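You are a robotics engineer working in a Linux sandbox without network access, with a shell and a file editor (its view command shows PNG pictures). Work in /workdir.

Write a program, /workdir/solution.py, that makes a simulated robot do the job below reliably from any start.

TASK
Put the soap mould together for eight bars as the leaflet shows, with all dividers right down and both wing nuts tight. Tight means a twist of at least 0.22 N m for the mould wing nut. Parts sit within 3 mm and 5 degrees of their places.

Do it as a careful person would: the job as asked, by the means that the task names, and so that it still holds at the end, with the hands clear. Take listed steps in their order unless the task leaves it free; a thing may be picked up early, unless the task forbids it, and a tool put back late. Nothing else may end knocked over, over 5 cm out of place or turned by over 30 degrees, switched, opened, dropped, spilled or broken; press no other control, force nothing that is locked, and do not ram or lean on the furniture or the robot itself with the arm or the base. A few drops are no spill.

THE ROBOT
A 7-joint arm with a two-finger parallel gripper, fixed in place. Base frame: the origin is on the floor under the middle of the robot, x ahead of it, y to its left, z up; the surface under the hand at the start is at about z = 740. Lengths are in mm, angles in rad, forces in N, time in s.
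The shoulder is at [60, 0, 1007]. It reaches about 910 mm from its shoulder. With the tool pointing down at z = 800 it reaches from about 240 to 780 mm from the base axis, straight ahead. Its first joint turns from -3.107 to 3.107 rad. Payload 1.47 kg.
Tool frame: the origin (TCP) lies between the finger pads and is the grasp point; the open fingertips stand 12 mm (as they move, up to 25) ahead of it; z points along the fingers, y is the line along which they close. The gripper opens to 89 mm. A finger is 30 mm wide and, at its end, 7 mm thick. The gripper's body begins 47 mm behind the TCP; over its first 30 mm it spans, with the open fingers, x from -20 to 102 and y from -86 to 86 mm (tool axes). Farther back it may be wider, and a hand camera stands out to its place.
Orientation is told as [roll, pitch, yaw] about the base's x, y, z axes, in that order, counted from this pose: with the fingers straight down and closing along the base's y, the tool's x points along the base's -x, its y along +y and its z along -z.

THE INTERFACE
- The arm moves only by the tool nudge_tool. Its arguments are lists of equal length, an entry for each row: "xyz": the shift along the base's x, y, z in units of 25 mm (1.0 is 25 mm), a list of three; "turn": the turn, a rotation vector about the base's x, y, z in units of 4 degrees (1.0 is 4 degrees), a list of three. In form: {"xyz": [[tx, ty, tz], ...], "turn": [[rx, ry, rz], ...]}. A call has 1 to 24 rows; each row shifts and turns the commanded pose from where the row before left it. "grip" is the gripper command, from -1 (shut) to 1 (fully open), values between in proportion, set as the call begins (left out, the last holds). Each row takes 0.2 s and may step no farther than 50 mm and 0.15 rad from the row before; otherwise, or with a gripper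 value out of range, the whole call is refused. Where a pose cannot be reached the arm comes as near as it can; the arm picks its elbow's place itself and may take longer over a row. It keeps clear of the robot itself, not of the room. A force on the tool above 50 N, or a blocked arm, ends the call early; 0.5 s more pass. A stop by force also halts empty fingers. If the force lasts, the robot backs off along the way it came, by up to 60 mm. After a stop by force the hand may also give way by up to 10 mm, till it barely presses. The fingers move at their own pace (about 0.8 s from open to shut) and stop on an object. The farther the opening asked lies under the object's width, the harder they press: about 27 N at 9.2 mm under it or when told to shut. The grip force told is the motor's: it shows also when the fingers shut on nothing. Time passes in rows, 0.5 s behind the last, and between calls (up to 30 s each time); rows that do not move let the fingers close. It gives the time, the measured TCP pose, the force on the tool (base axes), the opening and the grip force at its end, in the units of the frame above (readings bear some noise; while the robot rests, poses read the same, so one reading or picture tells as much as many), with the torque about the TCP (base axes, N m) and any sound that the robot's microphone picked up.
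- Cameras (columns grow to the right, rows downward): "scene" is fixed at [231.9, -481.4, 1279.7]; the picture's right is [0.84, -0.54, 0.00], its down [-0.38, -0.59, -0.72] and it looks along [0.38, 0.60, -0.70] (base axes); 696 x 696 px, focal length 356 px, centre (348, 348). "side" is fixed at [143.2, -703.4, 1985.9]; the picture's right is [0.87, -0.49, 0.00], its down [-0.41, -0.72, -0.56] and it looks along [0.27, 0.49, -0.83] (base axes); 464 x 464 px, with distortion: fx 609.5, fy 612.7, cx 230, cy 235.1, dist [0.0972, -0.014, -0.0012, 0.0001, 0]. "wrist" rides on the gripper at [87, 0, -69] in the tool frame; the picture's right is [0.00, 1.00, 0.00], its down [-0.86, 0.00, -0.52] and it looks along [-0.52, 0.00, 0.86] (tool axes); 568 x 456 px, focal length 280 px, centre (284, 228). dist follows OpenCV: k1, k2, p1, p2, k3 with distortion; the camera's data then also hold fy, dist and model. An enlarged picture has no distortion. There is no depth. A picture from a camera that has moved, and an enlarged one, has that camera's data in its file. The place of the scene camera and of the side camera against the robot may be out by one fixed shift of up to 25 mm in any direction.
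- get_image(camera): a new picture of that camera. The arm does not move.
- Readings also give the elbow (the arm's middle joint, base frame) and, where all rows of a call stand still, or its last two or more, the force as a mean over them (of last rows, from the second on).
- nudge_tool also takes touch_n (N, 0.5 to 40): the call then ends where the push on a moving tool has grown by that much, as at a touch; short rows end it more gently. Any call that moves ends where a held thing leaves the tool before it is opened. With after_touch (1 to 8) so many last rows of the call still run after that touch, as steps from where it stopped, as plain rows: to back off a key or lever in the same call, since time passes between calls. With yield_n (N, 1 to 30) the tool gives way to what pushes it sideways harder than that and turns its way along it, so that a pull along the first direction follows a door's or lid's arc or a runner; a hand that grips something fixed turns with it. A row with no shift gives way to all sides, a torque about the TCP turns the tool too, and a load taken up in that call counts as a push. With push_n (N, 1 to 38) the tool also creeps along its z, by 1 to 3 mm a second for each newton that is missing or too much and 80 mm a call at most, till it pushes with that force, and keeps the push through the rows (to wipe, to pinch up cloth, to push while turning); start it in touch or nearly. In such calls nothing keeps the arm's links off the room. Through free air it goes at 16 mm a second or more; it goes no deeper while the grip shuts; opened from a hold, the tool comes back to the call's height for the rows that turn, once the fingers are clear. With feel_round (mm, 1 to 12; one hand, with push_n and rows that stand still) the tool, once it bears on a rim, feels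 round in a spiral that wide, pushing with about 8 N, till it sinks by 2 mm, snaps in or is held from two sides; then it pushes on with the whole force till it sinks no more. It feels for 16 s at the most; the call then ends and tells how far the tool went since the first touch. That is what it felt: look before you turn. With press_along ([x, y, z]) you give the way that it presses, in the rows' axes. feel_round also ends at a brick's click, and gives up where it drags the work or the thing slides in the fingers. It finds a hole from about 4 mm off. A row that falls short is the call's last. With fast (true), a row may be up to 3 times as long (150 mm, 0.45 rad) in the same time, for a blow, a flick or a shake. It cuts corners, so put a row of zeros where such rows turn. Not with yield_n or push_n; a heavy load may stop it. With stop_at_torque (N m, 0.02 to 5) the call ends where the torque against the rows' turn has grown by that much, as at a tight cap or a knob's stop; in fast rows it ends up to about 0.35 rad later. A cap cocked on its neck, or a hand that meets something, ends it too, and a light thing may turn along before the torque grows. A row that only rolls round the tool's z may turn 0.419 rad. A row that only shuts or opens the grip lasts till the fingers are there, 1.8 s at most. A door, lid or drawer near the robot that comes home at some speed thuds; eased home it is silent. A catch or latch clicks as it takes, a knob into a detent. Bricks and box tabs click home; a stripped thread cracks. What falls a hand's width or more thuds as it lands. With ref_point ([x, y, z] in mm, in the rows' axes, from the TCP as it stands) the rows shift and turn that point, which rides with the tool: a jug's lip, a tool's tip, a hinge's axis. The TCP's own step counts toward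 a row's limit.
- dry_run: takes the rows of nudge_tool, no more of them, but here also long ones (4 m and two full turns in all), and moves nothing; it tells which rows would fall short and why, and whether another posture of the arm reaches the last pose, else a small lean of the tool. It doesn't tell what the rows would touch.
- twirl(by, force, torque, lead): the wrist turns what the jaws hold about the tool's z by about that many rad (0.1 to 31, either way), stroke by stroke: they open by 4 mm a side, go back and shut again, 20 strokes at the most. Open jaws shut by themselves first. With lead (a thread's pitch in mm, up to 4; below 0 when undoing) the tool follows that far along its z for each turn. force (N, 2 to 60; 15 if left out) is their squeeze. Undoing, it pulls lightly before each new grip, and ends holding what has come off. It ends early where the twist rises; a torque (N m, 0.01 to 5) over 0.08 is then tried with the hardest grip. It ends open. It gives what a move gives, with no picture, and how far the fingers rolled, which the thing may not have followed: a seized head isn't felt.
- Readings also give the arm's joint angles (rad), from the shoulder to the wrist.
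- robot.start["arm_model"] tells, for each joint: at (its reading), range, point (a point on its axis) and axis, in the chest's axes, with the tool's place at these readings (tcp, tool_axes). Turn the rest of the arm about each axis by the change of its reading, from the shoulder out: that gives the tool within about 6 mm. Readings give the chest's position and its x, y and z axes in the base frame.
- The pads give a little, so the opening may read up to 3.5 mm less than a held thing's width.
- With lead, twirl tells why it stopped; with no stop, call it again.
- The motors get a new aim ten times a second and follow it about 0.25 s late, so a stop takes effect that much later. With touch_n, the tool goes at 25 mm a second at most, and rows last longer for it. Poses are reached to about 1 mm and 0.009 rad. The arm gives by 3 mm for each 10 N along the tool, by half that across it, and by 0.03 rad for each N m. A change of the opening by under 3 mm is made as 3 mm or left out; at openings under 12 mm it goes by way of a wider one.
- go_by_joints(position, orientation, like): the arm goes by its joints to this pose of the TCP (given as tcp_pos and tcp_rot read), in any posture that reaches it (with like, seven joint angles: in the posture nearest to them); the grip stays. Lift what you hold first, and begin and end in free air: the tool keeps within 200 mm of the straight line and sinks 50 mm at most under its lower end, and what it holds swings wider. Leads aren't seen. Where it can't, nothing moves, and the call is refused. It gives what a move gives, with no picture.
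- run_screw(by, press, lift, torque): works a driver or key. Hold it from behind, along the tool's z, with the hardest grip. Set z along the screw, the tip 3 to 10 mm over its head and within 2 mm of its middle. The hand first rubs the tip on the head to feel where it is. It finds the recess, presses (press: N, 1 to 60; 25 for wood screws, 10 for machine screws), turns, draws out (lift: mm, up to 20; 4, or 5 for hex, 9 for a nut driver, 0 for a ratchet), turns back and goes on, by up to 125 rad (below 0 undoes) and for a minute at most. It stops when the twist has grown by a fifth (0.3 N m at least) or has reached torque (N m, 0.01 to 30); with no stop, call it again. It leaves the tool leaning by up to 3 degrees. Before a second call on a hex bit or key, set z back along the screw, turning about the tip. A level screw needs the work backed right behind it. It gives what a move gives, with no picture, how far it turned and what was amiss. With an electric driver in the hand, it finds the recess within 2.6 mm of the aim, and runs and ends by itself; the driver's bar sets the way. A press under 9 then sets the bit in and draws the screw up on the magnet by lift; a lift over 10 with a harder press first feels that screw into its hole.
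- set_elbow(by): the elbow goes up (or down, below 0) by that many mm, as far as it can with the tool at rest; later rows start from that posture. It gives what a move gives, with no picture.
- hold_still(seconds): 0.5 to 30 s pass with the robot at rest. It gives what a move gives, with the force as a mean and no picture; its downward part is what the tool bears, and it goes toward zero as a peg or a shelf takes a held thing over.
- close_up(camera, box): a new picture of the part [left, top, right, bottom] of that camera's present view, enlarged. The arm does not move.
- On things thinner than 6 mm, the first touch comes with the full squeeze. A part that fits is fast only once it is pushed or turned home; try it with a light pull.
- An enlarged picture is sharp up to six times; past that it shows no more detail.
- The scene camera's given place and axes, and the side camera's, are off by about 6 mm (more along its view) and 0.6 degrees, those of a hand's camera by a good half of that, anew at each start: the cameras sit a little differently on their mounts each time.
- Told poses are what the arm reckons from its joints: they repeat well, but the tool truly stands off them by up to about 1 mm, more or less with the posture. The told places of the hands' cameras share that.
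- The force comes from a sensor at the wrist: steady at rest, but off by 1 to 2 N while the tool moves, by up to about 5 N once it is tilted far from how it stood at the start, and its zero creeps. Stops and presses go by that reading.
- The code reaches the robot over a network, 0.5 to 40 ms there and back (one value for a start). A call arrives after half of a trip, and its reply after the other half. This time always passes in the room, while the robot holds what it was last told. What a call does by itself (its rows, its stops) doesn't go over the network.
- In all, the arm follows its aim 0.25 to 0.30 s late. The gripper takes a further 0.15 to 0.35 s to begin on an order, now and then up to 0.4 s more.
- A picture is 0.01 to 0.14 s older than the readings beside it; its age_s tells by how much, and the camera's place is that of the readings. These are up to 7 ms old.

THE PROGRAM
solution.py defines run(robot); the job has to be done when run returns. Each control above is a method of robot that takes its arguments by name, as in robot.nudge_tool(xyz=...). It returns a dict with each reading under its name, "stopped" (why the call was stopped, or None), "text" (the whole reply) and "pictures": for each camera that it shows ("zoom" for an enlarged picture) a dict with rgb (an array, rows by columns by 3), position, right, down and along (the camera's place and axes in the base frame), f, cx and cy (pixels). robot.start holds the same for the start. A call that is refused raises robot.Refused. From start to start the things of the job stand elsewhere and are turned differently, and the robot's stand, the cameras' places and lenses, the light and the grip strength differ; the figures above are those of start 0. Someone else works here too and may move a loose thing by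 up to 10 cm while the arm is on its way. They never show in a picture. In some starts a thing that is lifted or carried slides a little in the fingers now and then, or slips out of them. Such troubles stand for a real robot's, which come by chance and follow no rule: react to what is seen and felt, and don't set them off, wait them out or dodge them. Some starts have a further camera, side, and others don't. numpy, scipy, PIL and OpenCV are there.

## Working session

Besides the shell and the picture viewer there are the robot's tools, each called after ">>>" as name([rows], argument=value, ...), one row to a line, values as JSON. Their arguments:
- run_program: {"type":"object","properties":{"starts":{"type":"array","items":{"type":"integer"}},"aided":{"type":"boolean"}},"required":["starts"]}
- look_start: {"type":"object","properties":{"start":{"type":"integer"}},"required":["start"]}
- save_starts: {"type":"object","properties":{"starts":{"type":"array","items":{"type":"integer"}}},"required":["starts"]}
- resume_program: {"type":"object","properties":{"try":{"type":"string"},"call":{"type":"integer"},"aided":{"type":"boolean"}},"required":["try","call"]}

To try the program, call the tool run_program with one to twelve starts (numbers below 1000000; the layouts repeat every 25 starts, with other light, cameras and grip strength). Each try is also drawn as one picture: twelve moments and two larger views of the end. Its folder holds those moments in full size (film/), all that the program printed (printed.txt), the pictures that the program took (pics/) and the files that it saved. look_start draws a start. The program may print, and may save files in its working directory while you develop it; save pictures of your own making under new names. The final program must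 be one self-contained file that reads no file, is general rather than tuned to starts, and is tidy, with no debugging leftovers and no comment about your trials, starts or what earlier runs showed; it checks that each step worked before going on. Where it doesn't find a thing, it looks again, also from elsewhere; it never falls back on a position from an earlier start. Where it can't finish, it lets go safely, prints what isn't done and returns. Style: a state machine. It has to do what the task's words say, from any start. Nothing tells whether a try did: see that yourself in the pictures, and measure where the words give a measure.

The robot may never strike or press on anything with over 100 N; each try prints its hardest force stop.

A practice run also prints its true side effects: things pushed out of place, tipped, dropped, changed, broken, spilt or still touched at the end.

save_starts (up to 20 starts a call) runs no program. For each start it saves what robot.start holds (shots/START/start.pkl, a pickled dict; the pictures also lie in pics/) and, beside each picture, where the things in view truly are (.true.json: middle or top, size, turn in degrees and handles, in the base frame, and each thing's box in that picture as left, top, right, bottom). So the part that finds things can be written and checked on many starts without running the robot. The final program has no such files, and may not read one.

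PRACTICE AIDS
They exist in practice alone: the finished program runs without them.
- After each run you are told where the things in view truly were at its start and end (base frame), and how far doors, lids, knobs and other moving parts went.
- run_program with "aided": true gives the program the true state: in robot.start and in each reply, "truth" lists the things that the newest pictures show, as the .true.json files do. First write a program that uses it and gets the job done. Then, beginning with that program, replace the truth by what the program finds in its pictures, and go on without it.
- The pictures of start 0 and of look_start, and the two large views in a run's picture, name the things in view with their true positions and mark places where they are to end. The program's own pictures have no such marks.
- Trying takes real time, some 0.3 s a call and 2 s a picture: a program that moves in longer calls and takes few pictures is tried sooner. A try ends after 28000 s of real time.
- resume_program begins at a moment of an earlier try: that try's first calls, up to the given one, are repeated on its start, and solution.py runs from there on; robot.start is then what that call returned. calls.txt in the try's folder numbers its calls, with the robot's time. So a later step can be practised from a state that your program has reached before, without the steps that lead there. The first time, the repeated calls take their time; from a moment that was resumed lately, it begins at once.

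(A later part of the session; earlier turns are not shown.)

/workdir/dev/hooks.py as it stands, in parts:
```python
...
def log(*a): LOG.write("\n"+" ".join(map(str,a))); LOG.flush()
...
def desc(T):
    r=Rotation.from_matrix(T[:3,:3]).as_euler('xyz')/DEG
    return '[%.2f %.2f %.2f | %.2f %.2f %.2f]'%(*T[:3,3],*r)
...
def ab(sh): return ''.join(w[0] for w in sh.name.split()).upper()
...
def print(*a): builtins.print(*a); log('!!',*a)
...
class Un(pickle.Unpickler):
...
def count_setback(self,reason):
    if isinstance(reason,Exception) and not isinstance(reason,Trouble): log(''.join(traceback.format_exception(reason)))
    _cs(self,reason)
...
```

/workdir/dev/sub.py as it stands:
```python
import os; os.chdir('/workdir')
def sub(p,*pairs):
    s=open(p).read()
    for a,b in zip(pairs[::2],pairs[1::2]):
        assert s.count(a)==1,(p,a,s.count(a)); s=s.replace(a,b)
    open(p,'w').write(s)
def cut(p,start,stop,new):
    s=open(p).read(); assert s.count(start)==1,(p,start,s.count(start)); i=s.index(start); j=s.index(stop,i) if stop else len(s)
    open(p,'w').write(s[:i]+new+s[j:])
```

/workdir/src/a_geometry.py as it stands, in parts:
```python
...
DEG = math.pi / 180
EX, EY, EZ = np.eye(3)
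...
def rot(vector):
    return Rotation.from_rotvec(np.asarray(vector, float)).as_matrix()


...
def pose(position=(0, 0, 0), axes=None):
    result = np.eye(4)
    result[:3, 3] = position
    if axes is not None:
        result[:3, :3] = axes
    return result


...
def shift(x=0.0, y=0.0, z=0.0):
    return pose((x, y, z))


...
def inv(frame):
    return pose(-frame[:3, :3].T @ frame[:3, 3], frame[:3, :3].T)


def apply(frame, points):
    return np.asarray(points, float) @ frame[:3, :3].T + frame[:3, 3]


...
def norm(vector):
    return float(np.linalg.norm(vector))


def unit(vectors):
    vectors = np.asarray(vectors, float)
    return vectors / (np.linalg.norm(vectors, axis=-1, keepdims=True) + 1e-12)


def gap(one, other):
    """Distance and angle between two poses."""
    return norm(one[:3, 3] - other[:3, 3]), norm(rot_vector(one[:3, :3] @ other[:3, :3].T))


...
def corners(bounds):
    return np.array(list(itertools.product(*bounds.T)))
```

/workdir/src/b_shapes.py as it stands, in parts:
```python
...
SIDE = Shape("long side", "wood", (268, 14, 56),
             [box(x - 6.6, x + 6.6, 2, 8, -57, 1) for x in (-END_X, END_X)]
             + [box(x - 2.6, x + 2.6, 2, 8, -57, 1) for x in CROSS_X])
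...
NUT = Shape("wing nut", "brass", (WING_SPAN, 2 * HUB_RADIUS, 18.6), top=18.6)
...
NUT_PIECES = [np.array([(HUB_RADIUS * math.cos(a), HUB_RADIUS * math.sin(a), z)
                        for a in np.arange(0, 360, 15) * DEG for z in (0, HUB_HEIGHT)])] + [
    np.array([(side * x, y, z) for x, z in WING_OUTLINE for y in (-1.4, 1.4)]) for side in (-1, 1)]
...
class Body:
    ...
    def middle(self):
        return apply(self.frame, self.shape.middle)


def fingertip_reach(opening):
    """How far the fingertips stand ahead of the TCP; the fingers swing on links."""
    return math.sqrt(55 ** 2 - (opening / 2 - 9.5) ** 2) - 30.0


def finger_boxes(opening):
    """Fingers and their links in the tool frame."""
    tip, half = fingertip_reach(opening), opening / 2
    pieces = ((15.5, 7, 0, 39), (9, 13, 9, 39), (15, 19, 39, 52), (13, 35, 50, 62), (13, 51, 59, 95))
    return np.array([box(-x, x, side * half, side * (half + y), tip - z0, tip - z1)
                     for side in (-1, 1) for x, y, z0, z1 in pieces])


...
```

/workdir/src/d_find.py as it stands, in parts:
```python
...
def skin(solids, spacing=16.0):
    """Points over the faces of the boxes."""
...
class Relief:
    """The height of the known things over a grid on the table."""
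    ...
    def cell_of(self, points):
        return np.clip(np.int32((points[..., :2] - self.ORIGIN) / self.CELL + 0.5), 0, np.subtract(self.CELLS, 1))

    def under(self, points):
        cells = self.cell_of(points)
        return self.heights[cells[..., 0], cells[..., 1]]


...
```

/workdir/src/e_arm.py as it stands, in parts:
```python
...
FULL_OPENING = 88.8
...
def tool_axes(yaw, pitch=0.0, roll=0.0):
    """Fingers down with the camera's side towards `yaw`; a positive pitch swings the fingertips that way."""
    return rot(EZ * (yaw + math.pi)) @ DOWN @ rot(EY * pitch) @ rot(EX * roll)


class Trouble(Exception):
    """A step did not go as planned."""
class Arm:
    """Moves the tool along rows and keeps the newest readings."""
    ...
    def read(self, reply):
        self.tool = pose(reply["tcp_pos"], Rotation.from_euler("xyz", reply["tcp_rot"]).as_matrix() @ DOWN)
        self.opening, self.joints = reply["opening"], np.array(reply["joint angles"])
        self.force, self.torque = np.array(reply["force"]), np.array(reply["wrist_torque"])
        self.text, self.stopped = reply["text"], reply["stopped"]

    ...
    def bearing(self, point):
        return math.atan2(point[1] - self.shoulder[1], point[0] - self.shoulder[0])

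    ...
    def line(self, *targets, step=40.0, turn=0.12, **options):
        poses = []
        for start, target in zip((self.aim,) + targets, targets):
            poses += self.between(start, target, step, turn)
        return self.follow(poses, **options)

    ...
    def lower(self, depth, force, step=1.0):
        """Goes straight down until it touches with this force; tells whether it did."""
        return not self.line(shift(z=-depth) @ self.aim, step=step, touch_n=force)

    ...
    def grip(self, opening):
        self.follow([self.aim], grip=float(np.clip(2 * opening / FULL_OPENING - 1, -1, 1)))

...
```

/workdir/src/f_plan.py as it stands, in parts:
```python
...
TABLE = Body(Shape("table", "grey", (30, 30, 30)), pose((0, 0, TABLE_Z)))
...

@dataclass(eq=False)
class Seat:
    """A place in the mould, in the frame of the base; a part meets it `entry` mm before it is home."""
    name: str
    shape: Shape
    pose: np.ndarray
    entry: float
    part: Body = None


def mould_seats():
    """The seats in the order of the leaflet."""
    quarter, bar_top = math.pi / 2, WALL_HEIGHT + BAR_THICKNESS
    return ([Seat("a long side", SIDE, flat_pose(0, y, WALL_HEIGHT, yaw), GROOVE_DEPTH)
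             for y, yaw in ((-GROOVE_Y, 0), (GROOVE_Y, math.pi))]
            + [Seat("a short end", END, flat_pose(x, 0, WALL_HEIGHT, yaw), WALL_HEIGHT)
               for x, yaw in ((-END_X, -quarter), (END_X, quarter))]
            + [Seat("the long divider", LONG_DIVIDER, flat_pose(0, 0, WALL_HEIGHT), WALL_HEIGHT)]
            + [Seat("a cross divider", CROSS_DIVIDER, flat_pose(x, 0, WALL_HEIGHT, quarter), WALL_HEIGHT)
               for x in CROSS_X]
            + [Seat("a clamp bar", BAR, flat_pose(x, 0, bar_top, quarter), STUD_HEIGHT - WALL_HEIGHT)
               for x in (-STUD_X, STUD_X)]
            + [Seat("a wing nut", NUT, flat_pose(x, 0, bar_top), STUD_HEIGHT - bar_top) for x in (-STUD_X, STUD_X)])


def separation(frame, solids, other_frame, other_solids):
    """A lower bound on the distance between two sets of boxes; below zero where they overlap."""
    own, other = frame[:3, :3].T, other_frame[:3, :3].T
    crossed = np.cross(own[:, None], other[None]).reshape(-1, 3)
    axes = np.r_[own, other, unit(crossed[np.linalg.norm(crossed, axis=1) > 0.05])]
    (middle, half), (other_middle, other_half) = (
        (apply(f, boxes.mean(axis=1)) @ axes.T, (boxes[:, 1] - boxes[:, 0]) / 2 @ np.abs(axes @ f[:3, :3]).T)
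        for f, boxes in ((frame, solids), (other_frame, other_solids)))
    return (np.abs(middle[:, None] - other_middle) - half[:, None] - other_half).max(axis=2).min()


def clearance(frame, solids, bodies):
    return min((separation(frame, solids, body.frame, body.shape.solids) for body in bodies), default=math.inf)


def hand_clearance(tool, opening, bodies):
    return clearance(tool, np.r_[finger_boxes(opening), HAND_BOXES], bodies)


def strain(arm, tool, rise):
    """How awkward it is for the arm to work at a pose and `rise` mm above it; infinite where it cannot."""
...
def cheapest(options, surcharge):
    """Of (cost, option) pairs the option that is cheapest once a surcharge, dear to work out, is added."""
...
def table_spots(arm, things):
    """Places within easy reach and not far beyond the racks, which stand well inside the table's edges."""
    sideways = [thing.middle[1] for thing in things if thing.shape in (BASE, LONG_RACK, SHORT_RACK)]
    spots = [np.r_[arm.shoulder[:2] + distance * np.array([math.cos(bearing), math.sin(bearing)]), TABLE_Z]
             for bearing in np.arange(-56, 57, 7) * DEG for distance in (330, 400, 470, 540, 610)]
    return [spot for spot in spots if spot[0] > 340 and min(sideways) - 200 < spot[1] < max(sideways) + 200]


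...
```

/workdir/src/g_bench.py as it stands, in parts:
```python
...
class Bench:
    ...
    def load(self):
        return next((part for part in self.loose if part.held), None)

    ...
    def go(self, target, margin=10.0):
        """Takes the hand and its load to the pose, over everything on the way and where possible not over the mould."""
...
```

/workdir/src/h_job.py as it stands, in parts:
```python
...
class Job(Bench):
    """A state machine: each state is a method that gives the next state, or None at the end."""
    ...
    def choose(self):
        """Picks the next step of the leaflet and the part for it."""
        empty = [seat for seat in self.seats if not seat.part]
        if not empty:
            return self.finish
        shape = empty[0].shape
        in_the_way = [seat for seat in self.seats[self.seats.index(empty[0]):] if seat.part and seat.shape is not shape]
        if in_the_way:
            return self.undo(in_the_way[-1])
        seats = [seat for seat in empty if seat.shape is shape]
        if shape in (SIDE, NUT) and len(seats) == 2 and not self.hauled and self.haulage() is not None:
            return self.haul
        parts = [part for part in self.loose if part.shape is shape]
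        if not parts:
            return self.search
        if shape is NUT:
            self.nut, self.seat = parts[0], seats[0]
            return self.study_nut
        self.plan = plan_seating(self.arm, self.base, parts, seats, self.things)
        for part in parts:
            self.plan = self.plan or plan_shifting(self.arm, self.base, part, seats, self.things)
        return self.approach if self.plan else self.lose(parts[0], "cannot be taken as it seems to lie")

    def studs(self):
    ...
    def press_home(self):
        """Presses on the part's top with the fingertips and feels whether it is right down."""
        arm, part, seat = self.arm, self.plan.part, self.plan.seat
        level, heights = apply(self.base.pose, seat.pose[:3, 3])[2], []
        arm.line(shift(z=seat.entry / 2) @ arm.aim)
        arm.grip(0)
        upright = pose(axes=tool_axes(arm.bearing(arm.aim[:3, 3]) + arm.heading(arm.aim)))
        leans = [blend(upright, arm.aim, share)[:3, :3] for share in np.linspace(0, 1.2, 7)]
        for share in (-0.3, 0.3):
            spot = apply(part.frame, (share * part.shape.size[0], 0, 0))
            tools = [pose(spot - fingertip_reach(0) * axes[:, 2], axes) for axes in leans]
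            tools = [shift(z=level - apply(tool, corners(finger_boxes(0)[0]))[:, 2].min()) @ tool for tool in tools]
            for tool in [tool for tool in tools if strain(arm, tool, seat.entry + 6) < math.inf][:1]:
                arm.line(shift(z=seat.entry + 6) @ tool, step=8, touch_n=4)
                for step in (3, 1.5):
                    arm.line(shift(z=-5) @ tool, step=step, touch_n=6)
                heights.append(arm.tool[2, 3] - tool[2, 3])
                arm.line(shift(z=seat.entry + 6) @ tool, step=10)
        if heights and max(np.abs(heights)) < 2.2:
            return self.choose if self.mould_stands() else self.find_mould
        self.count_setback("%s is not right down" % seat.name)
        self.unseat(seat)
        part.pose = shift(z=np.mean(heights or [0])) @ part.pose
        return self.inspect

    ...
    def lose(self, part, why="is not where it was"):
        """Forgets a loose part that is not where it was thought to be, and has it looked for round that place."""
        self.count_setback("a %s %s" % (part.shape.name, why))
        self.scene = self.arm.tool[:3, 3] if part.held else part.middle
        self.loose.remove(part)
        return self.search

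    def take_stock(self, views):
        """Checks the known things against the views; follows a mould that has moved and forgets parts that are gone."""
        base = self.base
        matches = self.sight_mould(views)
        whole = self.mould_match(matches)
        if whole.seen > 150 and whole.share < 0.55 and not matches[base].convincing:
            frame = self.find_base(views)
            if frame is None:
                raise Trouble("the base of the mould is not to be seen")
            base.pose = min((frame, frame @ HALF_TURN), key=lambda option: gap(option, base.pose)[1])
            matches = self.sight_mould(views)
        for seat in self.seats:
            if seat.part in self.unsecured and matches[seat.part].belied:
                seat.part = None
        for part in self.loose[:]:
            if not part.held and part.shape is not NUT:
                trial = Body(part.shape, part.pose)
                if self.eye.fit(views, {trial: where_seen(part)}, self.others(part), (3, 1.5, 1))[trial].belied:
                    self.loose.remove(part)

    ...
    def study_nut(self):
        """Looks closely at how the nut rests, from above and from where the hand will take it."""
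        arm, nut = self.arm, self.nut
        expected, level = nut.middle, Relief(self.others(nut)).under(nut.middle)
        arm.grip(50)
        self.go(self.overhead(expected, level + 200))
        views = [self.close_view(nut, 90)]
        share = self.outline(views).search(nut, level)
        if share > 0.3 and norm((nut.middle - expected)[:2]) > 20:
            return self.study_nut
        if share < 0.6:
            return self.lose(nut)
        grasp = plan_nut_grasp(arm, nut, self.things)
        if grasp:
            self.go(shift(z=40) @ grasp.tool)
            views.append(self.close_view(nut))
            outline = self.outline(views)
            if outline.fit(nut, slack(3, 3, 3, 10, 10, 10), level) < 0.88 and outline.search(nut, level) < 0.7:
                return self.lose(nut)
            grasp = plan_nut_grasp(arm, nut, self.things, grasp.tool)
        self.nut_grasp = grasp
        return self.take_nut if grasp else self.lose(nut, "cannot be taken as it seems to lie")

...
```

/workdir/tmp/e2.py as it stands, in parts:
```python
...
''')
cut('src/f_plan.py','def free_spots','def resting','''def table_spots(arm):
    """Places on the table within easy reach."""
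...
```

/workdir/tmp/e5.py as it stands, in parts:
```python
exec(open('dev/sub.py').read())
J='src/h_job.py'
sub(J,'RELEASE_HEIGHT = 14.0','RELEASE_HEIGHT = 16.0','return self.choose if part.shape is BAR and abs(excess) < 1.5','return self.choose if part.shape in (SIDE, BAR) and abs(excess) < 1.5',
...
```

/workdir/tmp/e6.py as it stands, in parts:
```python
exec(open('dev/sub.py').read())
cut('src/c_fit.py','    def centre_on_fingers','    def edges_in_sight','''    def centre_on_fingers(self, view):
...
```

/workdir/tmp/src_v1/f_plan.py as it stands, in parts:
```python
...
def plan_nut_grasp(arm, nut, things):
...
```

View /workdir/tmp/a.png

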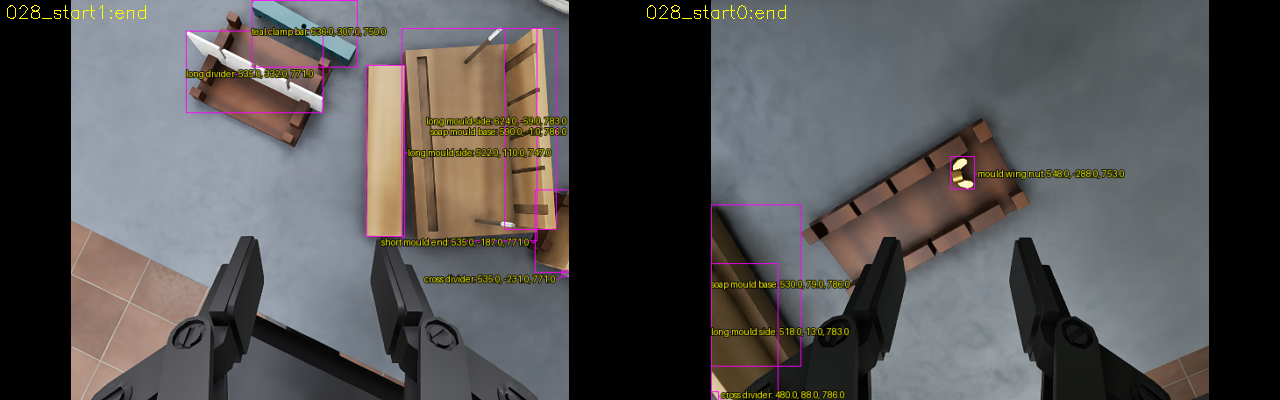

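```bash
cd /workdir && cp -r src src_bak4 && cat src/c_fit.py | sed -n 1,290p
```

```text
# ---------------------------------------------------------------- pictures and edge fitting

KEY_CHANNEL = {"wood": (1.0, 0.2, -0.35), "dull wood": (1.3, 0.0, -0.8), "white": (0.2, 0.3, 0.5),
               "teal": (-1.7, 1.1, 0.6)}
EDGE_GLOW = 0.8


def ramp(values, zero, one):
    return np.clip((values - zero) / (one - zero), 0, 1)


class View:
    """One picture of the wrist camera, with the pose of the tool."""

    def __init__(self, picture, tool, opening):
        self.f, self.cx, self.cy = picture["f"], picture["cx"], picture["cy"]
        rgb = np.asarray(picture["rgb"], np.float32)
        if picture.get("dist") is not None:
            given = np.array([[self.f, 0, self.cx - 0.5], [0, picture.get("fy", self.f), self.cy - 0.5], [0, 0, 1]])
            ideal = given.copy()
            ideal[1, 1] = self.f
            rgb = cv2.undistort(rgb, given, np.array(picture["dist"], float), None, ideal)
        self.rgb = rgb
        self.height, self.width = rgb.shape[:2]
        self.tool, self.opening = tool, opening
        self._keys = {}

    def key(self, colour):
        """The picture in the one channel that shows a part's lit face best."""
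        if colour not in self._keys:
            self._keys[colour] = cv2.GaussianBlur(self.rgb @ np.float32(KEY_CHANNEL[colour]), (0, 0), 0.7)
        return self._keys[colour]

    def grey(self):
        """The commonest dull colour, which from above is that of the table."""
        colours = self.rgb[::3, ::3].reshape(-1, 3)
        total = colours.sum(axis=1)
        dull = colours[(np.ptp(colours, axis=1) < 0.12 * total) & (total > 150) & (total < 570)]
        return np.median(dull, axis=0) if len(dull) else np.float32((110, 110, 110))

    def likeness(self, colour):
        """From 0 to 1, how well each pixel fits a part's colour."""
        if colour == "printed white":
            paper = cv2.morphologyEx(self.likeness("white"), cv2.MORPH_CLOSE, np.ones((9, 9), np.uint8))
            framed = np.pad(paper > 0.5, ((1, 0), (0, 0)), constant_values=True)
            return np.maximum(paper, ndimage.binary_fill_holes(framed)[1:])
        red, green, blue = np.moveaxis(cv2.GaussianBlur(self.rgb, (0, 0), 0.6) / self.grey(), -1, 0)
        total = red + green + blue + 0.1
        warm, yellow = (red - green) / total, (green - blue) / total
        if colour == "white":
            return ramp(total, 3.8, 4.7) * ramp(np.abs(warm + yellow), 0.1, 0.06)
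        if colour == "teal":
            return ramp(warm, -0.03, -0.06) * ramp(yellow, 0.02, 0)
        if colour == "brass":
            return ramp(yellow - 0.5 * np.abs(warm), 0.1, 0.14) * ramp(total, 0.8, 1.4)
        return ramp(yellow, 0.02, 0.045) * ramp(warm, 0, 0.02) * ramp(yellow - 0.55 * warm, 0, 0.015)

    def pixels(self, in_camera):
        depth = np.maximum(in_camera[..., 2:], 1e-3)
        return self.f * in_camera[..., :2] / depth + (self.cx - 0.5, self.cy - 0.5)

    def inside(self, pixels, margin=0):
        return np.all((pixels > margin) & (pixels < (self.width - 1 - margin, self.height - 1 - margin)), axis=-1)

    def frame_of(self, body):
        return self.tool @ body.pose if body.held else body.frame


def first_hit(starts, rays, frame, solids):
    """After how many of its own lengths each ray meets one of the boxes, which are given in `frame`."""
    starts, rays = apply(inv(frame), starts)[..., None, None, :], (rays @ frame[:3, :3])[..., None, None, :]
    cuts = (solids - starts) / np.where(np.abs(rays) < 1e-9, 1e-9, rays)
    enter, leave = cuts.min(axis=-2).max(axis=-1), cuts.max(axis=-2).min(axis=-1)
    return np.where((enter < leave) & (leave > 0), enter, np.inf).min(axis=-1)


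def hidden(points, eye, frame, solids):
    return first_hit(eye, points - eye, frame, solids) < 1


def sample(image, pixels):
    pixels = np.float32(pixels)
    return cv2.remap(image, pixels[..., 0], pixels[..., 1], cv2.INTER_LINEAR, borderMode=cv2.BORDER_REPLICATE)


def nudged(frame, change):
    return frame @ pose(change[:3], rot(change[3:]))


def change_between(frame, other):
    step = inv(frame) @ other
    return np.r_[step[:3, 3], rot_vector(step[:3, :3])]


def leverage(frame, points, slopes):
    """How readings with these slopes at these points change as the frame shifts and turns along its own axes."""
    slopes = slopes @ frame[:3, :3]
    return np.c_[slopes, np.cross(apply(inv(frame), points), slopes)]


def slack(x, y, z, roll, pitch, yaw):
    """How far a pose may be off along and round its own axes (mm and degrees)."""
    return np.array([x, y, z, roll * DEG, pitch * DEG, yaw * DEG])


@dataclass
class Match:
    """How many of a body's edge points were in sight and how many were found; `ends` counts the crosswise ones."""
    seen: int = 0
    found: float = 0.0
    ends: float = 0.0

    @property
    def share(self):
        return self.found / max(self.seen, 1)

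    @property
    def merit(self):
        return 2 * self.found - self.seen + 2 * self.ends

    @property
    def convincing(self):
        return self.seen > 15 and self.share > 0.7

    @property
    def doubtful(self):
        return self.seen > 40 and self.share < 0.56

    @property
    def belied(self):
        return self.seen > 40 and self.share < 0.35


class Eye:
    """The wrist camera: fits the edges of known shapes to its pictures."""

    def __init__(self, picture, tool):
        axes = np.array([picture["right"], picture["down"], picture["along"]], float).T
        self.mount = inv(tool) @ pose(picture["position"], Rotation.from_matrix(axes).as_matrix())

    def camera(self, view):
        return view.tool @ self.mount

    def project(self, view, points):
        return view.pixels(apply(inv(self.camera(view)), points))

    def rays(self, view, pixels):
        """The rays through the pixels, each reaching 1 mm along the camera's view."""
        plane = (np.asarray(pixels, float) - (view.cx - 0.5, view.cy - 0.5)) / view.f
        return np.concatenate([plane, np.ones(plane.shape[:-1] + (1,))], axis=-1) @ self.camera(view)[:3, :3].T

    def on_level(self, view, pixels, z):
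        """Where the rays through the pixels meet the height z."""
        eye, rays = self.camera(view)[:3, 3], self.rays(view, pixels)
        return eye + rays * (z - eye[2]) / rays[..., 2:]

    def centre_on_fingers(self, view):
        """Shifts the camera's seat sideways until the shut fingers stand where the view shows them, between like edges."""
        tip = apply(inv(self.mount), (15.5, 0, fingertip_reach(0) - 5))
        column, row = view.pixels(tip)
        left = int(column) - 40
        patch = np.log(cv2.GaussianBlur(view.rgb.sum(axis=2), (0, 0), 0.8) + 60)[int(row) - 8:int(row) + 20, left:left + 81]
        steps = np.gradient(patch, axis=1)
        mirrored = sum(np.convolve(np.maximum(step, 0), np.maximum(-step, 0)) for step in steps)
        best = 70 + int(mirrored[70:91].argmax())
        before, at, after = mirrored[best - 1:best + 2]
        middle = left + (best + 0.5 * (before - after) / min(before - 2 * at + after, -1e-9)) / 2
        self.mount = shift(y=np.clip((column - middle) * tip[2] / view.f, -1.5, 1.5)) @ self.mount

    def edges_in_sight(self, view, camera, body, others):
        """Edge points of the body's upward faces that the camera sees, and the way out of the face there."""
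        frame, shape = view.frame_of(body), body.shape
        axes, eye = frame[:3, :3], camera[:3, 3]
        a_is_up = shape.face_a @ axes[2] > shape.face_b @ axes[2]
        lit = np.where(a_is_up[:, None], shape.face_a, shape.face_b) @ axes.T
        out = np.where(a_is_up[:, None], shape.face_b, shape.face_a) @ axes.T
        points = apply(frame, shape.points)
        level = np.abs(np.sum(lit * (points - apply(frame, shape.middle)), axis=1))
        outermost = level > np.abs(lit @ axes) @ shape.size / 2 - 0.1
        keep = (lit[:, 2] > 0.42) & outermost & (np.sum(lit * unit(eye - points), axis=1) > 0.15)
        in_camera = apply(inv(camera), points)
        keep &= (in_camera[:, 2] > 20) & view.inside(view.pixels(in_camera), 4)
        index = np.flatnonzero(keep)
        blockers = [(view.frame_of(other), other.shape.solids) for other in others if other is not body]
        blockers.append((view.tool, finger_boxes(view.opening) + box(-1, 1, -0.3, 0.3, -1, 1)))
        for step in (-1.0, 1.2):
            for blocker in blockers + [(frame, shape.solids)]:
                if len(index):
                    index = index[~hidden(points[index] + 0.3 * lit[index] + step * out[index], eye, *blocker)]
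        return points[index], shape.ways[index] @ axes.T, out[index]

    def measure(self, view, camera, body, others, reach):
        """Looks across each edge, `reach` mm to either side, for the step from the lit face to its surroundings."""
        points, ways, out = self.edges_in_sight(view, camera, body, others)
        if not len(points):
            return None
        to_camera = inv(camera)
        in_camera = apply(to_camera, points)
        pixels = view.pixels(in_camera)
        along = unit(view.pixels(apply(to_camera, points + 0.5 * ways)) - pixels)
        across = along[:, ::-1] * (1, -1)
        outward = np.sum(across * (view.pixels(apply(to_camera, points + 0.5 * out)) - pixels), axis=1)
        across *= np.sign(outward)[:, None]
        scale = view.f / in_camera[:, 2]
        span = np.maximum(reach * scale, 2.0)
        steps = np.arange(-math.ceil(span.max()) - 2, math.ceil(span.max()) + 2.1, 0.5)
        line = pixels[:, None] + across[:, None] * steps[None, :, None]
        image = view.key(body.shape.colour)
        profile = sum(sample(image, line + along[:, None] * side) for side in (-0.8, 0, 0.8)) / 3
        fall = np.zeros_like(profile)
        fall[:, 2:-2] = (profile[:, :-4] - profile[:, 4:]) / 2
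        peak = (fall >= np.roll(fall, 1, 1)) & (fall > np.roll(fall, -1, 1)) & (np.abs(steps) <= span[:, None])
        merit = np.where(peak, np.sqrt(np.maximum(fall, 0)) * np.exp(-0.5 * (steps / span[:, None]) ** 2), 0)
        best = np.clip(merit.argmax(axis=1), 1, len(steps) - 2)
        before, at, after = (fall[np.arange(len(best)), best + k] for k in (-1, 0, 1))
        offset = steps[best] + 0.25 * (before - after) / np.minimum(before - 2 * at + after, -1e-6)
        strength = np.where(merit.max(axis=1) > 0, np.clip((at - 1.5) / 5, 0, 1), 0)
        slope = np.c_[across, -np.sum(across * in_camera[:, :2], axis=1) / in_camera[:, 2]] * scale[:, None]
        crosswise = np.abs(ways @ view.frame_of(body)[:3, 0]) < 0.5
        return (points, slope @ camera[:3, :3].T, 2 * np.abs(outward),
                (np.where(strength > 0, offset, 0), strength, scale, crosswise))

    def fit(self, views, free, others=(), reaches=(3, 1.5, 0.8, 0.6), mount_slack=None):
        """Moves the bodies in `free` (each with its slack) onto their edges in the views.

        With `mount_slack` (round the TCP) the camera's seat on the hand is fitted too. Gives a Match for each body.
        """
        bodies = list(free)
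        everything = bodies + [body for body in others if body not in free]
        first_view = len(bodies) + 1
        drift = slack(0.25, 0.25, 0.25, 0.03, 0.03, 0.03) if len(views) > 1 else np.full(6, 1e-6)
        slacks = np.concatenate([free[body] for body in bodies]
                                + [np.full(6, 1e-6) if mount_slack is None else mount_slack] + [drift] * len(views))
        priors = [body.pose.copy() for body in bodies] + [np.eye(4)] * (1 + len(views))
        state = [frame.copy() for frame in priors]
        matches = {}
        for reach in reaches:
            samples = []
            for v, view in enumerate(views):
                camera = view.tool @ state[len(bodies)] @ self.mount @ state[first_view + v]
                for b, body in enumerate(bodies):
                    measured = self.measure(view, camera, body, everything, reach)
                    if measured is None:
                        continue
                    points, slope, widening, readings = measured
                    row = np.zeros((len(points), len(state), 6))
                    for mover in {body, body.carrier} & set(bodies):
                        row[:, bodies.index(mover)] = leverage(view.frame_of(mover), points, slope)
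                    row[:, len(bodies)] = -leverage(view.tool, points, slope)
                    row[:, first_view + v] = 0 if body.held else -leverage(camera, points, slope)
                    glow = np.outer(EDGE_GLOW * np.hypot(1, 0.4 * widening), np.eye(len(bodies))[b])
                    samples.append((np.c_[row.reshape(len(points), -1) * slacks, glow],
                                    np.full(len(points), b), *readings))
            if not samples:
                return {body: Match() for body in bodies}
            rows, owners, offsets, weights, scales, crosswise = map(np.concatenate, zip(*samples))
            so_far = np.concatenate([change_between(*pair) for pair in zip(priors, state)]) / slacks
            so_far, noise, rest = np.r_[so_far, np.zeros(len(bodies))], np.hypot(0.35, 0.15 * scales), offsets
            for tolerance in (1.0, 0.7, 0.5, 0.35, 0.25, 0.25):
                limit = np.maximum(tolerance * reach * scales, 1.2 * noise)
                weight = weights / (1 + (rest / limit) ** 2) ** 2 / (2 * noise) ** 2
                step = np.linalg.solve(rows.T @ (rows * weight[:, None]) + np.eye(len(so_far)),
                                       rows.T @ (weight * offsets) - so_far)
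                rest = offsets - rows @ step
            changes = (step[:len(slacks)] * slacks).reshape(-1, 6)
            state = [nudged(frame, change) for frame, change in zip(state, changes)]
            found = ramp(weights, 0, 0.4) * (np.abs(rest) < 2.5 * noise)
            for b, body in enumerate(bodies):
                body.pose, own = state[b], owners == b
                matches[body] = Match(int(own.sum()), found[own].sum(), found[own & crosswise].sum())
        if mount_slack is not None:
            self.mount = state[len(bodies)] @ self.mount
        return matches

    def best_fit(self, views, body, starts, freedom, others, reaches):
        """Fits the body from each of several poses and leaves it at the one that matches best."""
        trials = []
        for start in starts:
            body.pose = start
            trials.append((self.fit(views, {body: freedom}, others, reaches)[body], body.pose))
        match, body.pose = max(trials, key=lambda trial: trial[0].merit)
        return match
```

```bash
cd /workdir && cat > /tmp/e.py <<'EOF'
exec(open('dev/sub.py').read())
s=open('src/f_plan.py').read().rstrip('\n')+'''


@dataclass(eq=False)
class Slide:
    """Moves a part along a level way, with the shut fingertips pressed on it at this pose of the tool."""
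    part: Body
    tool: np.ndarray
    way: np.ndarray


def fingertips_on(spot, axes):
    """The tool's pose at which the shut fingertips, turned by `axes`, come down on the spot."""
    tool = pose(spot - fingertip_reach(0) * axes[:, 2], axes)
    return shift(z=spot[2] - apply(tool, corners(finger_boxes(0)[0]))[:, 2].min()) @ tool


def plan_sliding(arm, part, things):
    """The slide that gives the part the most room for the fingers, or None."""
    around, spots = [thing for thing in things if thing not in (part, TABLE)], np.array(table_spots(arm, things))
    points = apply(part.frame, np.concatenate(NUT_PIECES) if part.shape is NUT else skin(part.shape.bounds[None], 8))
    top = np.r_[part.middle[:2], points[np.linalg.norm((points - part.middle)[:, :2], axis=1) < 16, 2].max()]
    relief = Relief(around)
    room = ndimage.distance_transform_edt(relief.heights < points[:, 2].min() + 6) * relief.CELL

    def awkwardness(tool):
        return strain(arm, tool, 30) if hand_clearance(tool, 0, around) > 1 else math.inf

    def buried(way):
        return np.sum(relief.under(points + way) > points[:, 2] + 4)

    tools = [(abs(aside) / 4 + abs(pitch) / 10 + awkwardness(tool), tool) for heading, pitch, aside in itertools.product(
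        np.arange(-150, 151, 30) * DEG, (0, -20, 20, 40), (0, -9, 9))
        for axes in [tool_axes(arm.bearing(top) + heading, pitch * DEG)]
        for tool in [fingertips_on(top + aside * unit(axes[:, 0] * (1, 1, 0)), axes)]]
    options = []
    for distance, angle in itertools.product((12, 25, 45, 70, 110), np.arange(16) * math.pi / 8):
        way = distance * rot(EZ * angle)[:, 0]
        if max(buried(way * share) for share in np.linspace(0.1, 1, 10)) <= buried(0):
            gaps = np.minimum(room[tuple(relief.cell_of(points + way).T)], 30)
            outside = max(0.0, np.linalg.norm((spots - top - way)[:, :2], axis=1).min() - 45)
            options += [(cost + distance / 12 + outside / 2 - gaps.min() - gaps.mean(), Slide(part, tool, way))
                        for cost, tool in sorted(tools, key=lambda pair: pair[0])[:10]]
    return cheapest(options, lambda slide: max(awkwardness(shift(*slide.way * share) @ slide.tool) for share in (0.5, 1)))


'''
open('src/f_plan.py','w').write(s)
sub('src/h_job.py','''        return self.approach if self.plan else self.lose(parts[0], "cannot be taken as it seems to lie")
''','''        return self.approach if self.plan else self.make_room(parts[0])
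''','''self.take_nut if grasp else self.lose(nut, "cannot be taken as it seems to lie")''','self.take_nut if grasp else self.make_room(nut)',
'''            spot = apply(part.frame, (share * part.shape.size[0], 0, 0))
            tools = [pose(spot - fingertip_reach(0) * axes[:, 2], axes) for axes in leans]
            tools = [shift(z=level - apply(tool, corners(finger_boxes(0)[0]))[:, 2].min()) @ tool for tool in tools]
''','''            spot = np.r_[apply(part.frame, (share * part.shape.size[0], 0, 0))[:2], level]
            tools = [fingertips_on(spot, axes) for axes in leans]
''',
'''    def take_stock(self, views):''','''    def make_room(self, part):
        self.plan = plan_sliding(self.arm, part, self.things)
        return self.slide if self.plan else self.lose(part, "cannot be taken as it seems to lie")

    def slide(self):
        """Presses the fingertips on a part that lies too near to other things and slides it into the open."""
        arm, part = self.arm, self.plan.part
        self.count_setback("a %s has no room round it for the fingers" % part.shape.name)
        arm.grip(0)
        self.go(shift(z=20) @ self.plan.tool, 5)
        if arm.lower(32, 3, step=1.5):
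            arm.line(shift(z=-3) @ arm.aim, step=1)
            start = arm.tool
            arm.line(shift(*self.plan.way) @ arm.aim, step=3, touch_n=12)
            part.pose = shift(*(arm.tool - start)[:2, 3]) @ part.pose
        arm.line(shift(z=50) @ arm.aim, step=6)
        return self.choose if part.shape is NUT else self.inspect

    def take_stock(self, views):''')
EOF
python3 /tmp/e.py && cat > dev/ckload.py <<'EOF'
# load a checkpoint offline
import glob,os,types,sys
os.chdir('/workdir/tmp')
exec(''.join(open(f).read() for f in sorted(glob.glob('/workdir/src/[a-y]_*.py')))+open('/workdir/dev/hooks.py').read())
os.chdir('/workdir')
def ck(path):
    u=Un(open(glob.glob('/workdir/runs/'+path)[0],'rb')); u.robot=None; return u.load()
EOF
cat > /tmp/t.py <<'EOF'
exec(open('/workdir/dev/ckload.py').read())
for p,sh in (('028_start1/ck_65_choose.pkl',SIDE),('028_start0/ck_991_study_nut.pkl',NUT)):
    j=ck(p); part=min([q for q in j.loose if q.shape is sh],key=lambda q:q.middle[2])
    if sh is NUT:
        part.pose=pose((549.03,-278.80,753.96),Rotation.from_euler('xyz',[91.27,-20.54,-13.71],degrees=True).as_matrix())
        print(plan_nut_grasp(j.arm,part,j.things))
    t=time.time(); s=plan_sliding(j.arm,part,j.things); print(time.time()-t,part.middle,desc(s.tool),s.way)
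EOF
python3 /tmp/t.py
```

```text
0.3375568389892578 [521.85 110.28 746.59] [521.85 110.28 777.91 | 180.00 0.00 13.44] [-41.57  17.22   0.  ]
NutGrasp(tool=array([[   0.97,   -0.23,   -0.05,  540.99],
       [  -0.23,   -0.97,    0.01, -286.48],
       [  -0.05,   -0.  ,   -1.  ,  771.8 ],
       [   0.  ,    0.  ,    0.  ,    1.  ]]), width=np.float64(18.6), for_screwing=False, play=5.0)
0.3320138454437256 [ 546.9  -287.85  753.77] [546.90 -287.85 785.90 | 180.00 0.00 -30.58] [  -0. -110.    0.]
```

```bash
cd /workdir && cat > dev/x16.py <<'EOF'
# injected drops
class D: rng=None; left=None; count={}; P=(0.45,0.1); part=None
_f2=Arm.follow
JOB=[]
_init=Job.__init__
def init(self,robot):
    _init(self,robot); JOB.append(self)
    D.rng=np.random.default_rng(int(np.asarray(robot.start['pictures']['wrist']['rgb'],float).sum())%100000+SEED)
Job.__init__=init
SEED=1
def follow2(self,poses,**k):
    if not self.holding or not JOB or not JOB[0].load:
        D.left=None; return _f2(self,poses,**k)
    job=JOB[0]
    if D.left is None:
        key=(job.load.shape.name,len(job.placed)); n=D.count.get(key,0)
        D.left=D.rng.uniform(0,42) if D.rng.random()<D.P[min(n,1)] else 1e9
        D.count[key]=n+1
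    prev=self.aim
    for i,p in enumerate(poses):
        d,a=gap(prev,p); prev=p
        D.left-=1 if d>15 or a>.05 else .12
        if D.left<0 and 'grip' not in k and 'push_n' not in k:
            if i and not _f2(self,poses[:i],**k): return False
            self.holding=False; D.left=None
            log('DROP',ab(job.load.shape),'at',desc(self.tool@job.load.pose),'in base',apply(inv(job.base.pose),apply(self.tool@job.load.pose,job.load.shape.middle)))
            rest=poses[i:i+4]; rest+=[rest[-1]]*(5-len(rest))
            _f2(self,rest,grip=float(np.clip(2*(self.opening+9)/FULL_OPENING-1,-1,1)))
            self.grip(0)
            if self.opening>1.2:
                log('DROP did not fall'); self.holding=True; D.left=1e9
                return _f2(self,poses[i+4:],**k) if poses[i+4:] else True
            raise Trouble("the part has left the fingers")
    return _f2(self,poses,**k)
Arm.follow=follow2
EOF
./mk dev/x16.py; free -m
```

```text
               total        used        free      shared  buff/cache   available
Mem:            3984         379        3518          13         313        3605
Swap:              0           0           0
```

>>> run_program(starts=[1,6,8,9,10,25])

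```text
start 1: the program ran to its end; ended at 699 s after 491 calls; force stops 0; side effects: none; picture: runs/030_start1/film.png
truly, at the start (base frame, mm): soap mould base middle [590.0, -1.0, 786.0], turned 30.0 degrees; long mould side middle [729.0, 339.0, 768.0], turned -100.0 degrees; long mould side middle [381.0, 279.0, 772.0], turned -152.0 degrees; short mould end middle [535.0, -187.0, 771.0], turned -180.0 degrees; short mould end middle [535.0, -363.0, 771.0], turned 0.0 degrees; long divider middle [535.0, 332.0, 771.0], turned -90.0 degrees; cross divider middle [535.0, -231.0, 771.0], turned 0.0 degrees; cross divider middle [535.0, -275.0, 771.0], turned 0.0 degrees; cross divider middle [535.0, -319.0, 771.0], turned 0.0 degrees; teal clamp bar middle [636.0, 307.0, 750.0], turned -93.0 degrees; teal clamp bar middle [708.0, -234.0, 750.0], turned -165.0 degrees; mould wing nut middle [530.0, -491.0, 748.0], turned 10.0 degrees; mould wing nut middle [477.0, -424.0, 749.0], turned 20.0 degrees
truly, at the end (base frame, mm): soap mould base middle [590.0, 0.0, 786.0], turned 30.0 degrees; long mould side middle [565.0, 237.0, 771.0], turned -90.0 degrees; long mould side middle [557.0, 57.0, 783.0], turned -150.0 degrees; short mould end middle [535.0, -187.0, 771.0], turned -180.0 degrees; short mould end middle [535.0, -363.0, 771.0], turned 0.0 degrees; long divider middle [535.0, 335.0, 771.0], turned -90.0 degrees; cross divider middle [535.0, -231.0, 771.0], turned 0.0 degrees; cross divider middle [535.0, -275.0, 771.0], turned 0.0 degrees; cross divider middle [535.0, -319.0, 771.0], turned 0.0 degrees; teal clamp bar middle [636.0, 307.0, 750.0], turned -93.0 degrees; teal clamp bar middle [708.0, -234.0, 750.0],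 turned -165.0 degrees; mould wing nut middle [530.0, -491.0, 748.0], turned 10.0 degrees; mould wing nut middle [477.0, -424.0, 749.0], turned 20.0 degrees
Setback: the part has left the fingers
Setback: the fingers have not closed on the long side
Setback: the fingers have not closed on the long side
Setback: the fingers have not closed on the long side
Setback: the fingers have not closed on the long side
Setback: the fingers have not closed on the long side
Setback: the fingers have not closed on the long side
Setback: the fingers have not closed on the long side
Setback: the fingers have not closed on the long side
Setback: the fingers have not closed on the long side
Setback: the fingers have not closed on the long side
Setback: the fingers have not closed on the long side
Setback: the fingers have not closed on the long side
Setback: the fingers have not closed on the long side
Setback: the fingers have not closed on the long side
Not done: a long side, a short end, a short end, the long divider, a cross divider, a cross divider, a cross divider, a clamp bar, a clamp bar, a wing nut, a wing nut

start 6: the program ran to its end; ended at 386 s after 246 calls; force stops 0; side effects: none; picture: runs/030_start6/film.png
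truly, at the start (base frame, mm): soap mould base middle [546.0, 3.0, 786.0], turned 89.0 degrees; long mould side middle [286.0, 143.0, 768.0], turned -67.0 degrees; long mould side middle [585.0, 332.0, 774.0], turned 90.0 degrees; short mould end middle [535.0, -187.0, 771.0], turned -180.0 degrees; short mould end middle [535.0, -363.0, 771.0], turned 0.0 degrees; long divider middle [535.0, 332.0, 771.0], turned -90.0 degrees; cross divider middle [535.0, -231.0, 771.0], turned 0.0 degrees; cross divider middle [535.0, -275.0, 771.0], turned 0.0 degrees; cross divider middle [535.0, -319.0, 771.0], turned 0.0 degrees; teal clamp bar middle [671.0, 317.0, 750.0], turned -74.0 degrees; teal clamp bar middle [695.0, -182.0, 750.0], turned 103.0 degrees; mould wing nut middle [441.0, -416.0, 748.0], turned 148.0 degrees; mould wing nut middle [583.0, -480.0, 748.0], turned -19.0 degrees
truly, at the end (base frame, mm): soap mould base middle [546.0, 3.0, 786.0], turned 89.0 degrees; long mould side middle [479.0, 4.0, 783.0], turned -91.0 degrees; long mould side middle [613.0, 2.0, 783.0], turned 89.0 degrees; short mould end middle [549.0, 111.0, 786.0], turned 179.0 degrees; short mould end middle [544.0, -104.0, 786.0], turned -1.0 degrees; long divider middle [535.0, 332.0, 771.0], turned -90.0 degrees; cross divider middle [535.0, -231.0, 771.0], turned 0.0 degrees; cross divider middle [535.0, -275.0, 771.0], turned 0.0 degrees; cross divider middle [535.0, -319.0, 771.0], turned 0.0 degrees; teal clamp bar middle [671.0, 317.0, 750.0], turned -74.0 degrees; teal clamp bar middle [695.0, -182.0, 750.0], turned 103.0 degrees; mould wing nut middle [441.0, -416.0, 748.0], turned 148.0 degrees; mould wing nut middle [583.0, -480.0, 748.0], turned -19.0 degrees
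Setback: the part has left the fingers
Not to be found: short end
Not done: a short end, the long divider, a cross divider, a cross divider, a cross divider, a clamp bar, a clamp bar, a wing nut, a wing nut

start 8: the program ran to its end; ended at 292 s after 216 calls; force stops 0; side effects: none; picture: runs/030_start8/film.png
truly, at the start (base frame, mm): soap mould base middle [484.0, 200.0, 786.0], turned -167.0 degrees; long mould side middle [402.0, 368.0, 768.0], turned -175.0 degrees; long mould side middle [585.0, 532.0, 774.0], turned 90.0 degrees; short mould end middle [535.0, 13.0, 771.0], turned -180.0 degrees; short mould end middle [535.0, -163.0, 771.0], turned 0.0 degrees; long divider middle [535.0, 532.0, 771.0], turned -90.0 degrees; cross divider middle [535.0, -31.0, 771.0], turned 0.0 degrees; cross divider middle [535.0, -75.0, 771.0], turned 0.0 degrees; cross divider middle [535.0, -119.0, 771.0], turned 0.0 degrees; teal clamp bar middle [740.0, 408.0, 750.0], turned 56.0 degrees; teal clamp bar middle [664.0, -96.0, 750.0], turned 73.0 degrees; mould wing nut middle [319.0, -240.0, 748.0], turned -46.0 degrees; mould wing nut middle [731.0, -261.0, 748.0], turned -88.0 degrees
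truly, at the end (base frame, mm): soap mould base middle [484.0, 200.0, 786.0], turned -167.0 degrees; long mould side middle [459.0, 321.0, 747.0], turned -167.0 degrees; long mould side middle [443.0, -268.0, 874.0], turned 144.0 degrees; short mould end middle [535.0, 13.0, 771.0], turned -180.0 degrees; short mould end middle [535.0, -163.0, 771.0], turned 0.0 degrees; long divider middle [535.0, 532.0, 771.0], turned -90.0 degrees; cross divider middle [535.0, -31.0, 771.0], turned 0.0 degrees; cross divider middle [535.0, -75.0, 771.0], turned 0.0 degrees; cross divider middle [535.0, -119.0, 771.0], turned 0.0 degrees; teal clamp bar middle [740.0, 408.0, 750.0], turned 56.0 degrees; teal clamp bar middle [664.0, -96.0, 750.0], turned 73.0 degrees; mould wing nut middle [319.0, -240.0, 748.0], turned -46.0 degrees; mould wing nut middle [731.0, -261.0, 748.0], turned -88.0 degrees
Setback: the part has left the fingers
Setback: the arm falls short of a pose
Setback: the arm falls short of a pose
Setback: the arm falls short of a pose
Setback: the arm falls short of a pose
Setback: the arm falls short of a pose
Setback: the arm falls short of a pose
Setback: the arm falls short of a pose
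Setback: the arm falls short of a pose
Setback: the arm falls short of a pose
Setback: the arm falls short of a pose
Setback: the arm falls short of a pose
Setback: the arm falls short of a pose
Setback: the arm falls short of a pose
Setback: the arm falls short of a pose
Setback: the arm falls short of a pose
Setback: the arm falls short of a pose
Setback: the arm falls short of a pose
Setback: the arm falls short of a pose
Setback: the arm falls short of a pose
Setback: the arm falls short of a pose
Setback: the arm falls short of a pose
Setback: the arm falls short of a pose
Setback: the arm falls short of a pose
Not done: a long side, a long side, a short end, a short end, the long divider, a cross divider, a cross divider, a cross divider, a clamp bar, a clamp bar, a wing nut, a wing nut
The hand may not be clear: the arm falls short of a pose

start 9: the program ran to its end; ended at 1423 s after 856 calls; force stops 1, the hardest at 50 N; side effects: none; picture: runs/030_start9/film.png
truly, at the start (base frame, mm): soap mould base middle [446.0, 84.0, 786.0], turned 4.0 degrees; long mould side middle [435.0, 406.0, 768.0], turned -90.0 degrees; long mould side middle [585.0, 382.0, 774.0], turned 90.0 degrees; short mould end middle [535.0, -137.0, 771.0], turned -180.0 degrees; short mould end middle [535.0, -313.0, 771.0], turned 0.0 degrees; long divider middle [535.0, 382.0, 771.0], turned -90.0 degrees; cross divider middle [535.0, -181.0, 771.0], turned 0.0 degrees; cross divider middle [535.0, -225.0, 771.0], turned 0.0 degrees; cross divider middle [535.0, -269.0, 771.0], turned 0.0 degrees; teal clamp bar middle [673.0, 317.0, 750.0], turned -86.0 degrees; teal clamp bar middle [825.0, -237.0, 750.0], turned -151.0 degrees; mould wing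 nut middle [311.0, -374.0, 748.0], turned -107.0 degrees; mould wing nut middle [345.0, -254.0, 748.0], turned -106.0 degrees
truly, at the end (base frame, mm): soap mould base middle [446.0, 84.0, 786.0], turned 4.0 degrees; long mould side middle [441.0, 151.0, 783.0], turned -176.0 degrees; long mould side middle [451.0, 18.0, 783.0], turned 4.0 degrees; short mould end middle [338.0, 76.0, 786.0], turned 94.0 degrees; short mould end middle [553.0, 92.0, 786.0], turned 94.0 degrees; long divider middle [685.0, 377.0, 761.0], turned -58.0 degrees; cross divider middle [535.0, -181.0, 771.0], turned 0.0 degrees; cross divider middle [535.0, -225.0, 771.0], turned 0.0 degrees; cross divider middle [535.0, -269.0, 771.0], turned 0.0 degrees; teal clamp bar middle [700.0, 322.0, 750.0], turned -89.0 degrees; teal clamp bar middle [825.0, -237.0, 750.0], turned -151.0 degrees; mould wing nut middle [311.0, -374.0, 748.0], turned -107.0 degrees; mould wing nut middle [345.0, -254.0, 748.0], turned -106.0 degrees; soap mould leaflet middle [881.0, 82.0, 873.0], turned -74.0 degrees
Setback: the part has left the fingers
Setback: a short end has no room round it for the fingers
Setback: a short end is not where it was
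Setback: a short end has no room round it for the fingers
Setback: a short end is not where it was
Setback: the part has left the fingers
Setback: the part has left the fingers
Setback: a short end has no room round it for the fingers
Setback: a short end is not where it was
Setback: the part has left the fingers
Setback: the fingers have not closed on the long divider
Setback: the fingers have not closed on the long divider
Setback: the fingers have not closed on the long divider
Setback: the fingers have not closed on the long divider
Setback: the fingers have not closed on the long divider
Setback: the fingers have not closed on the long divider
Setback: the fingers have not closed on the long divider
Setback: the fingers have not closed on the long divider
Setback: the fingers have not closed on the long divider
Setback: the fingers have not closed on the long divider
Setback: the fingers have not closed on the long divider
Setback: the fingers have not closed on the long divider
Setback: the fingers have not closed on the long divider
Setback: the fingers have not closed on the long divider
Not done: the long divider, a cross divider, a cross divider, a cross divider, a clamp bar, a clamp bar, a wing nut, a wing nut

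start 10: the program ran to its end; ended at 1437 s after 917 calls; force stops 0; side effects: mould side1 is still touched; picture: runs/030_start10/film.png
truly, at the start (base frame, mm): soap mould base middle [457.0, 117.0, 786.0], turned -168.0 degrees; long mould side middle [392.0, 412.0, 768.0], turned -55.0 degrees; long mould side middle [585.0, 432.0, 774.0], turned 90.0 degrees; short mould end middle [535.0, -87.0, 771.0], turned -180.0 degrees; short mould end middle [535.0, -263.0, 771.0], turned 0.0 degrees; long divider middle [535.0, 432.0, 771.0], turned -90.0 degrees; cross divider middle [535.0, -131.0, 771.0], turned 0.0 degrees; cross divider middle [535.0, -175.0, 771.0], turned 0.0 degrees; cross divider middle [535.0, -219.0, 771.0], turned 0.0 degrees; teal clamp bar middle [756.0, 399.0, 750.0], turned -139.0 degrees; teal clamp bar middle [711.0, -161.0, 750.0], turned 2.0 degrees; mould wing nut middle [502.0, -363.0, 748.0], turned 96.0 degrees; mould wing nut middle [684.0, -255.0, 748.0], turned 130.0 degrees
truly, at the end (base frame, mm): soap mould base middle [457.0, 117.0, 786.0], turned -168.0 degrees; long mould side middle [443.0, 183.0, 783.0], turned -168.0 degrees; long mould side middle [352.0, -155.0, 802.0], turned -49.0 degrees; short mould end middle [535.0, -87.0, 771.0], turned -180.0 degrees; short mould end middle [535.0, -263.0, 771.0], turned 0.0 degrees; long divider middle [535.0, 432.0, 771.0], turned -90.0 degrees; cross divider middle [535.0, -131.0, 771.0], turned 0.0 degrees; cross divider middle [535.0, -175.0, 771.0], turned 0.0 degrees; cross divider middle [535.0, -219.0, 771.0], turned 0.0 degrees; teal clamp bar middle [756.0, 399.0, 750.0], turned -139.0 degrees; teal clamp bar middle [711.0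, -161.0, 750.0], turned 2.0 degrees; mould wing nut middle [502.0, -363.0, 748.0], turned 96.0 degrees; mould wing nut middle [684.0, -255.0, 748.0], turned 130.0 degrees
Setback: the part has left the fingers
Setback: a long side has no room round it for the fingers
Not done: a long side, a short end, a short end, the long divider, a cross divider, a cross divider, a cross divider, a clamp bar, a clamp bar, a wing nut, a wing nut

start 25: the program ran to its end; ended at 1235 s after 827 calls; force stops 0; side effects: none; picture: runs/030_start25/film.png
truly, at the start (base frame, mm): soap mould base middle [529.0, 79.0, 786.0], turned -11.0 degrees; long mould side middle [409.0, 455.0, 772.0], turned -46.0 degrees; long mould side middle [627.0, 248.0, 768.0], turned 178.0 degrees; short mould end middle [535.0, -137.0, 771.0], turned -180.0 degrees; short mould end middle [535.0, -313.0, 771.0], turned 0.0 degrees; long divider middle [535.0, 382.0, 771.0], turned -90.0 degrees; cross divider middle [535.0, -181.0, 771.0], turned 0.0 degrees; cross divider middle [535.0, -225.0, 771.0], turned 0.0 degrees; cross divider middle [535.0, -269.0, 771.0], turned 0.0 degrees; teal clamp bar middle [742.0, 292.0, 750.0], turned -3.0 degrees; teal clamp bar middle [740.0, -289.0, 750.0], turned 76.0 degrees; mould wing nut middle [533.0, -462.0, 748.0], turned 54.0 degrees; mould wing nut middle [550.0, -377.0, 748.0], turned -15.0 degrees
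truly, at the end (base frame, mm): soap mould base middle [529.0, 79.0, 786.0], turned -11.0 degrees; long mould side middle [362.0, 448.0, 747.0], turned 56.0 degrees; long mould side middle [542.0, 145.0, 783.0], turned 169.0 degrees; short mould end middle [351.0, -155.0, 765.0], turned 152.0 degrees; short mould end middle [368.0, -355.0, 765.0], turned -49.0 degrees; long divider middle [535.0, 382.0, 771.0], turned -90.0 degrees; cross divider middle [535.0, -181.0, 771.0], turned 0.0 degrees; cross divider middle [535.0, -225.0, 771.0], turned 0.0 degrees; cross divider middle [535.0, -269.0, 771.0], turned 0.0 degrees; teal clamp bar middle [742.0, 292.0, 750.0], turned -3.0 degrees; teal clamp bar middle [740.0, -289.0, 750.0], turned 76.0 degrees; mould wing nut middle [533.0, -462.0, 748.0], turned 54.0 degrees; mould wing nut middle [550.0, -377.0, 748.0], turned -15.0 degrees
Setback: the part has left the fingers
Setback: a short end has no room round it for the fingers
Setback: a short end is not where it was
Setback: a short end has no room round it for the fingers
Setback: a short end is not where it was
Setback: a short end has no room round it for the fingers
Setback: a short end is not where it was
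Setback: a short end has no room round it for the fingers
Setback: a short end is not where it was
Setback: the base of the mould is not to be seen
Not done: a long side, a short end, a short end, the long divider, a cross divider, a cross divider, a cross divider, a clamp bar, a clamp bar, a wing nut, a wing nut
```

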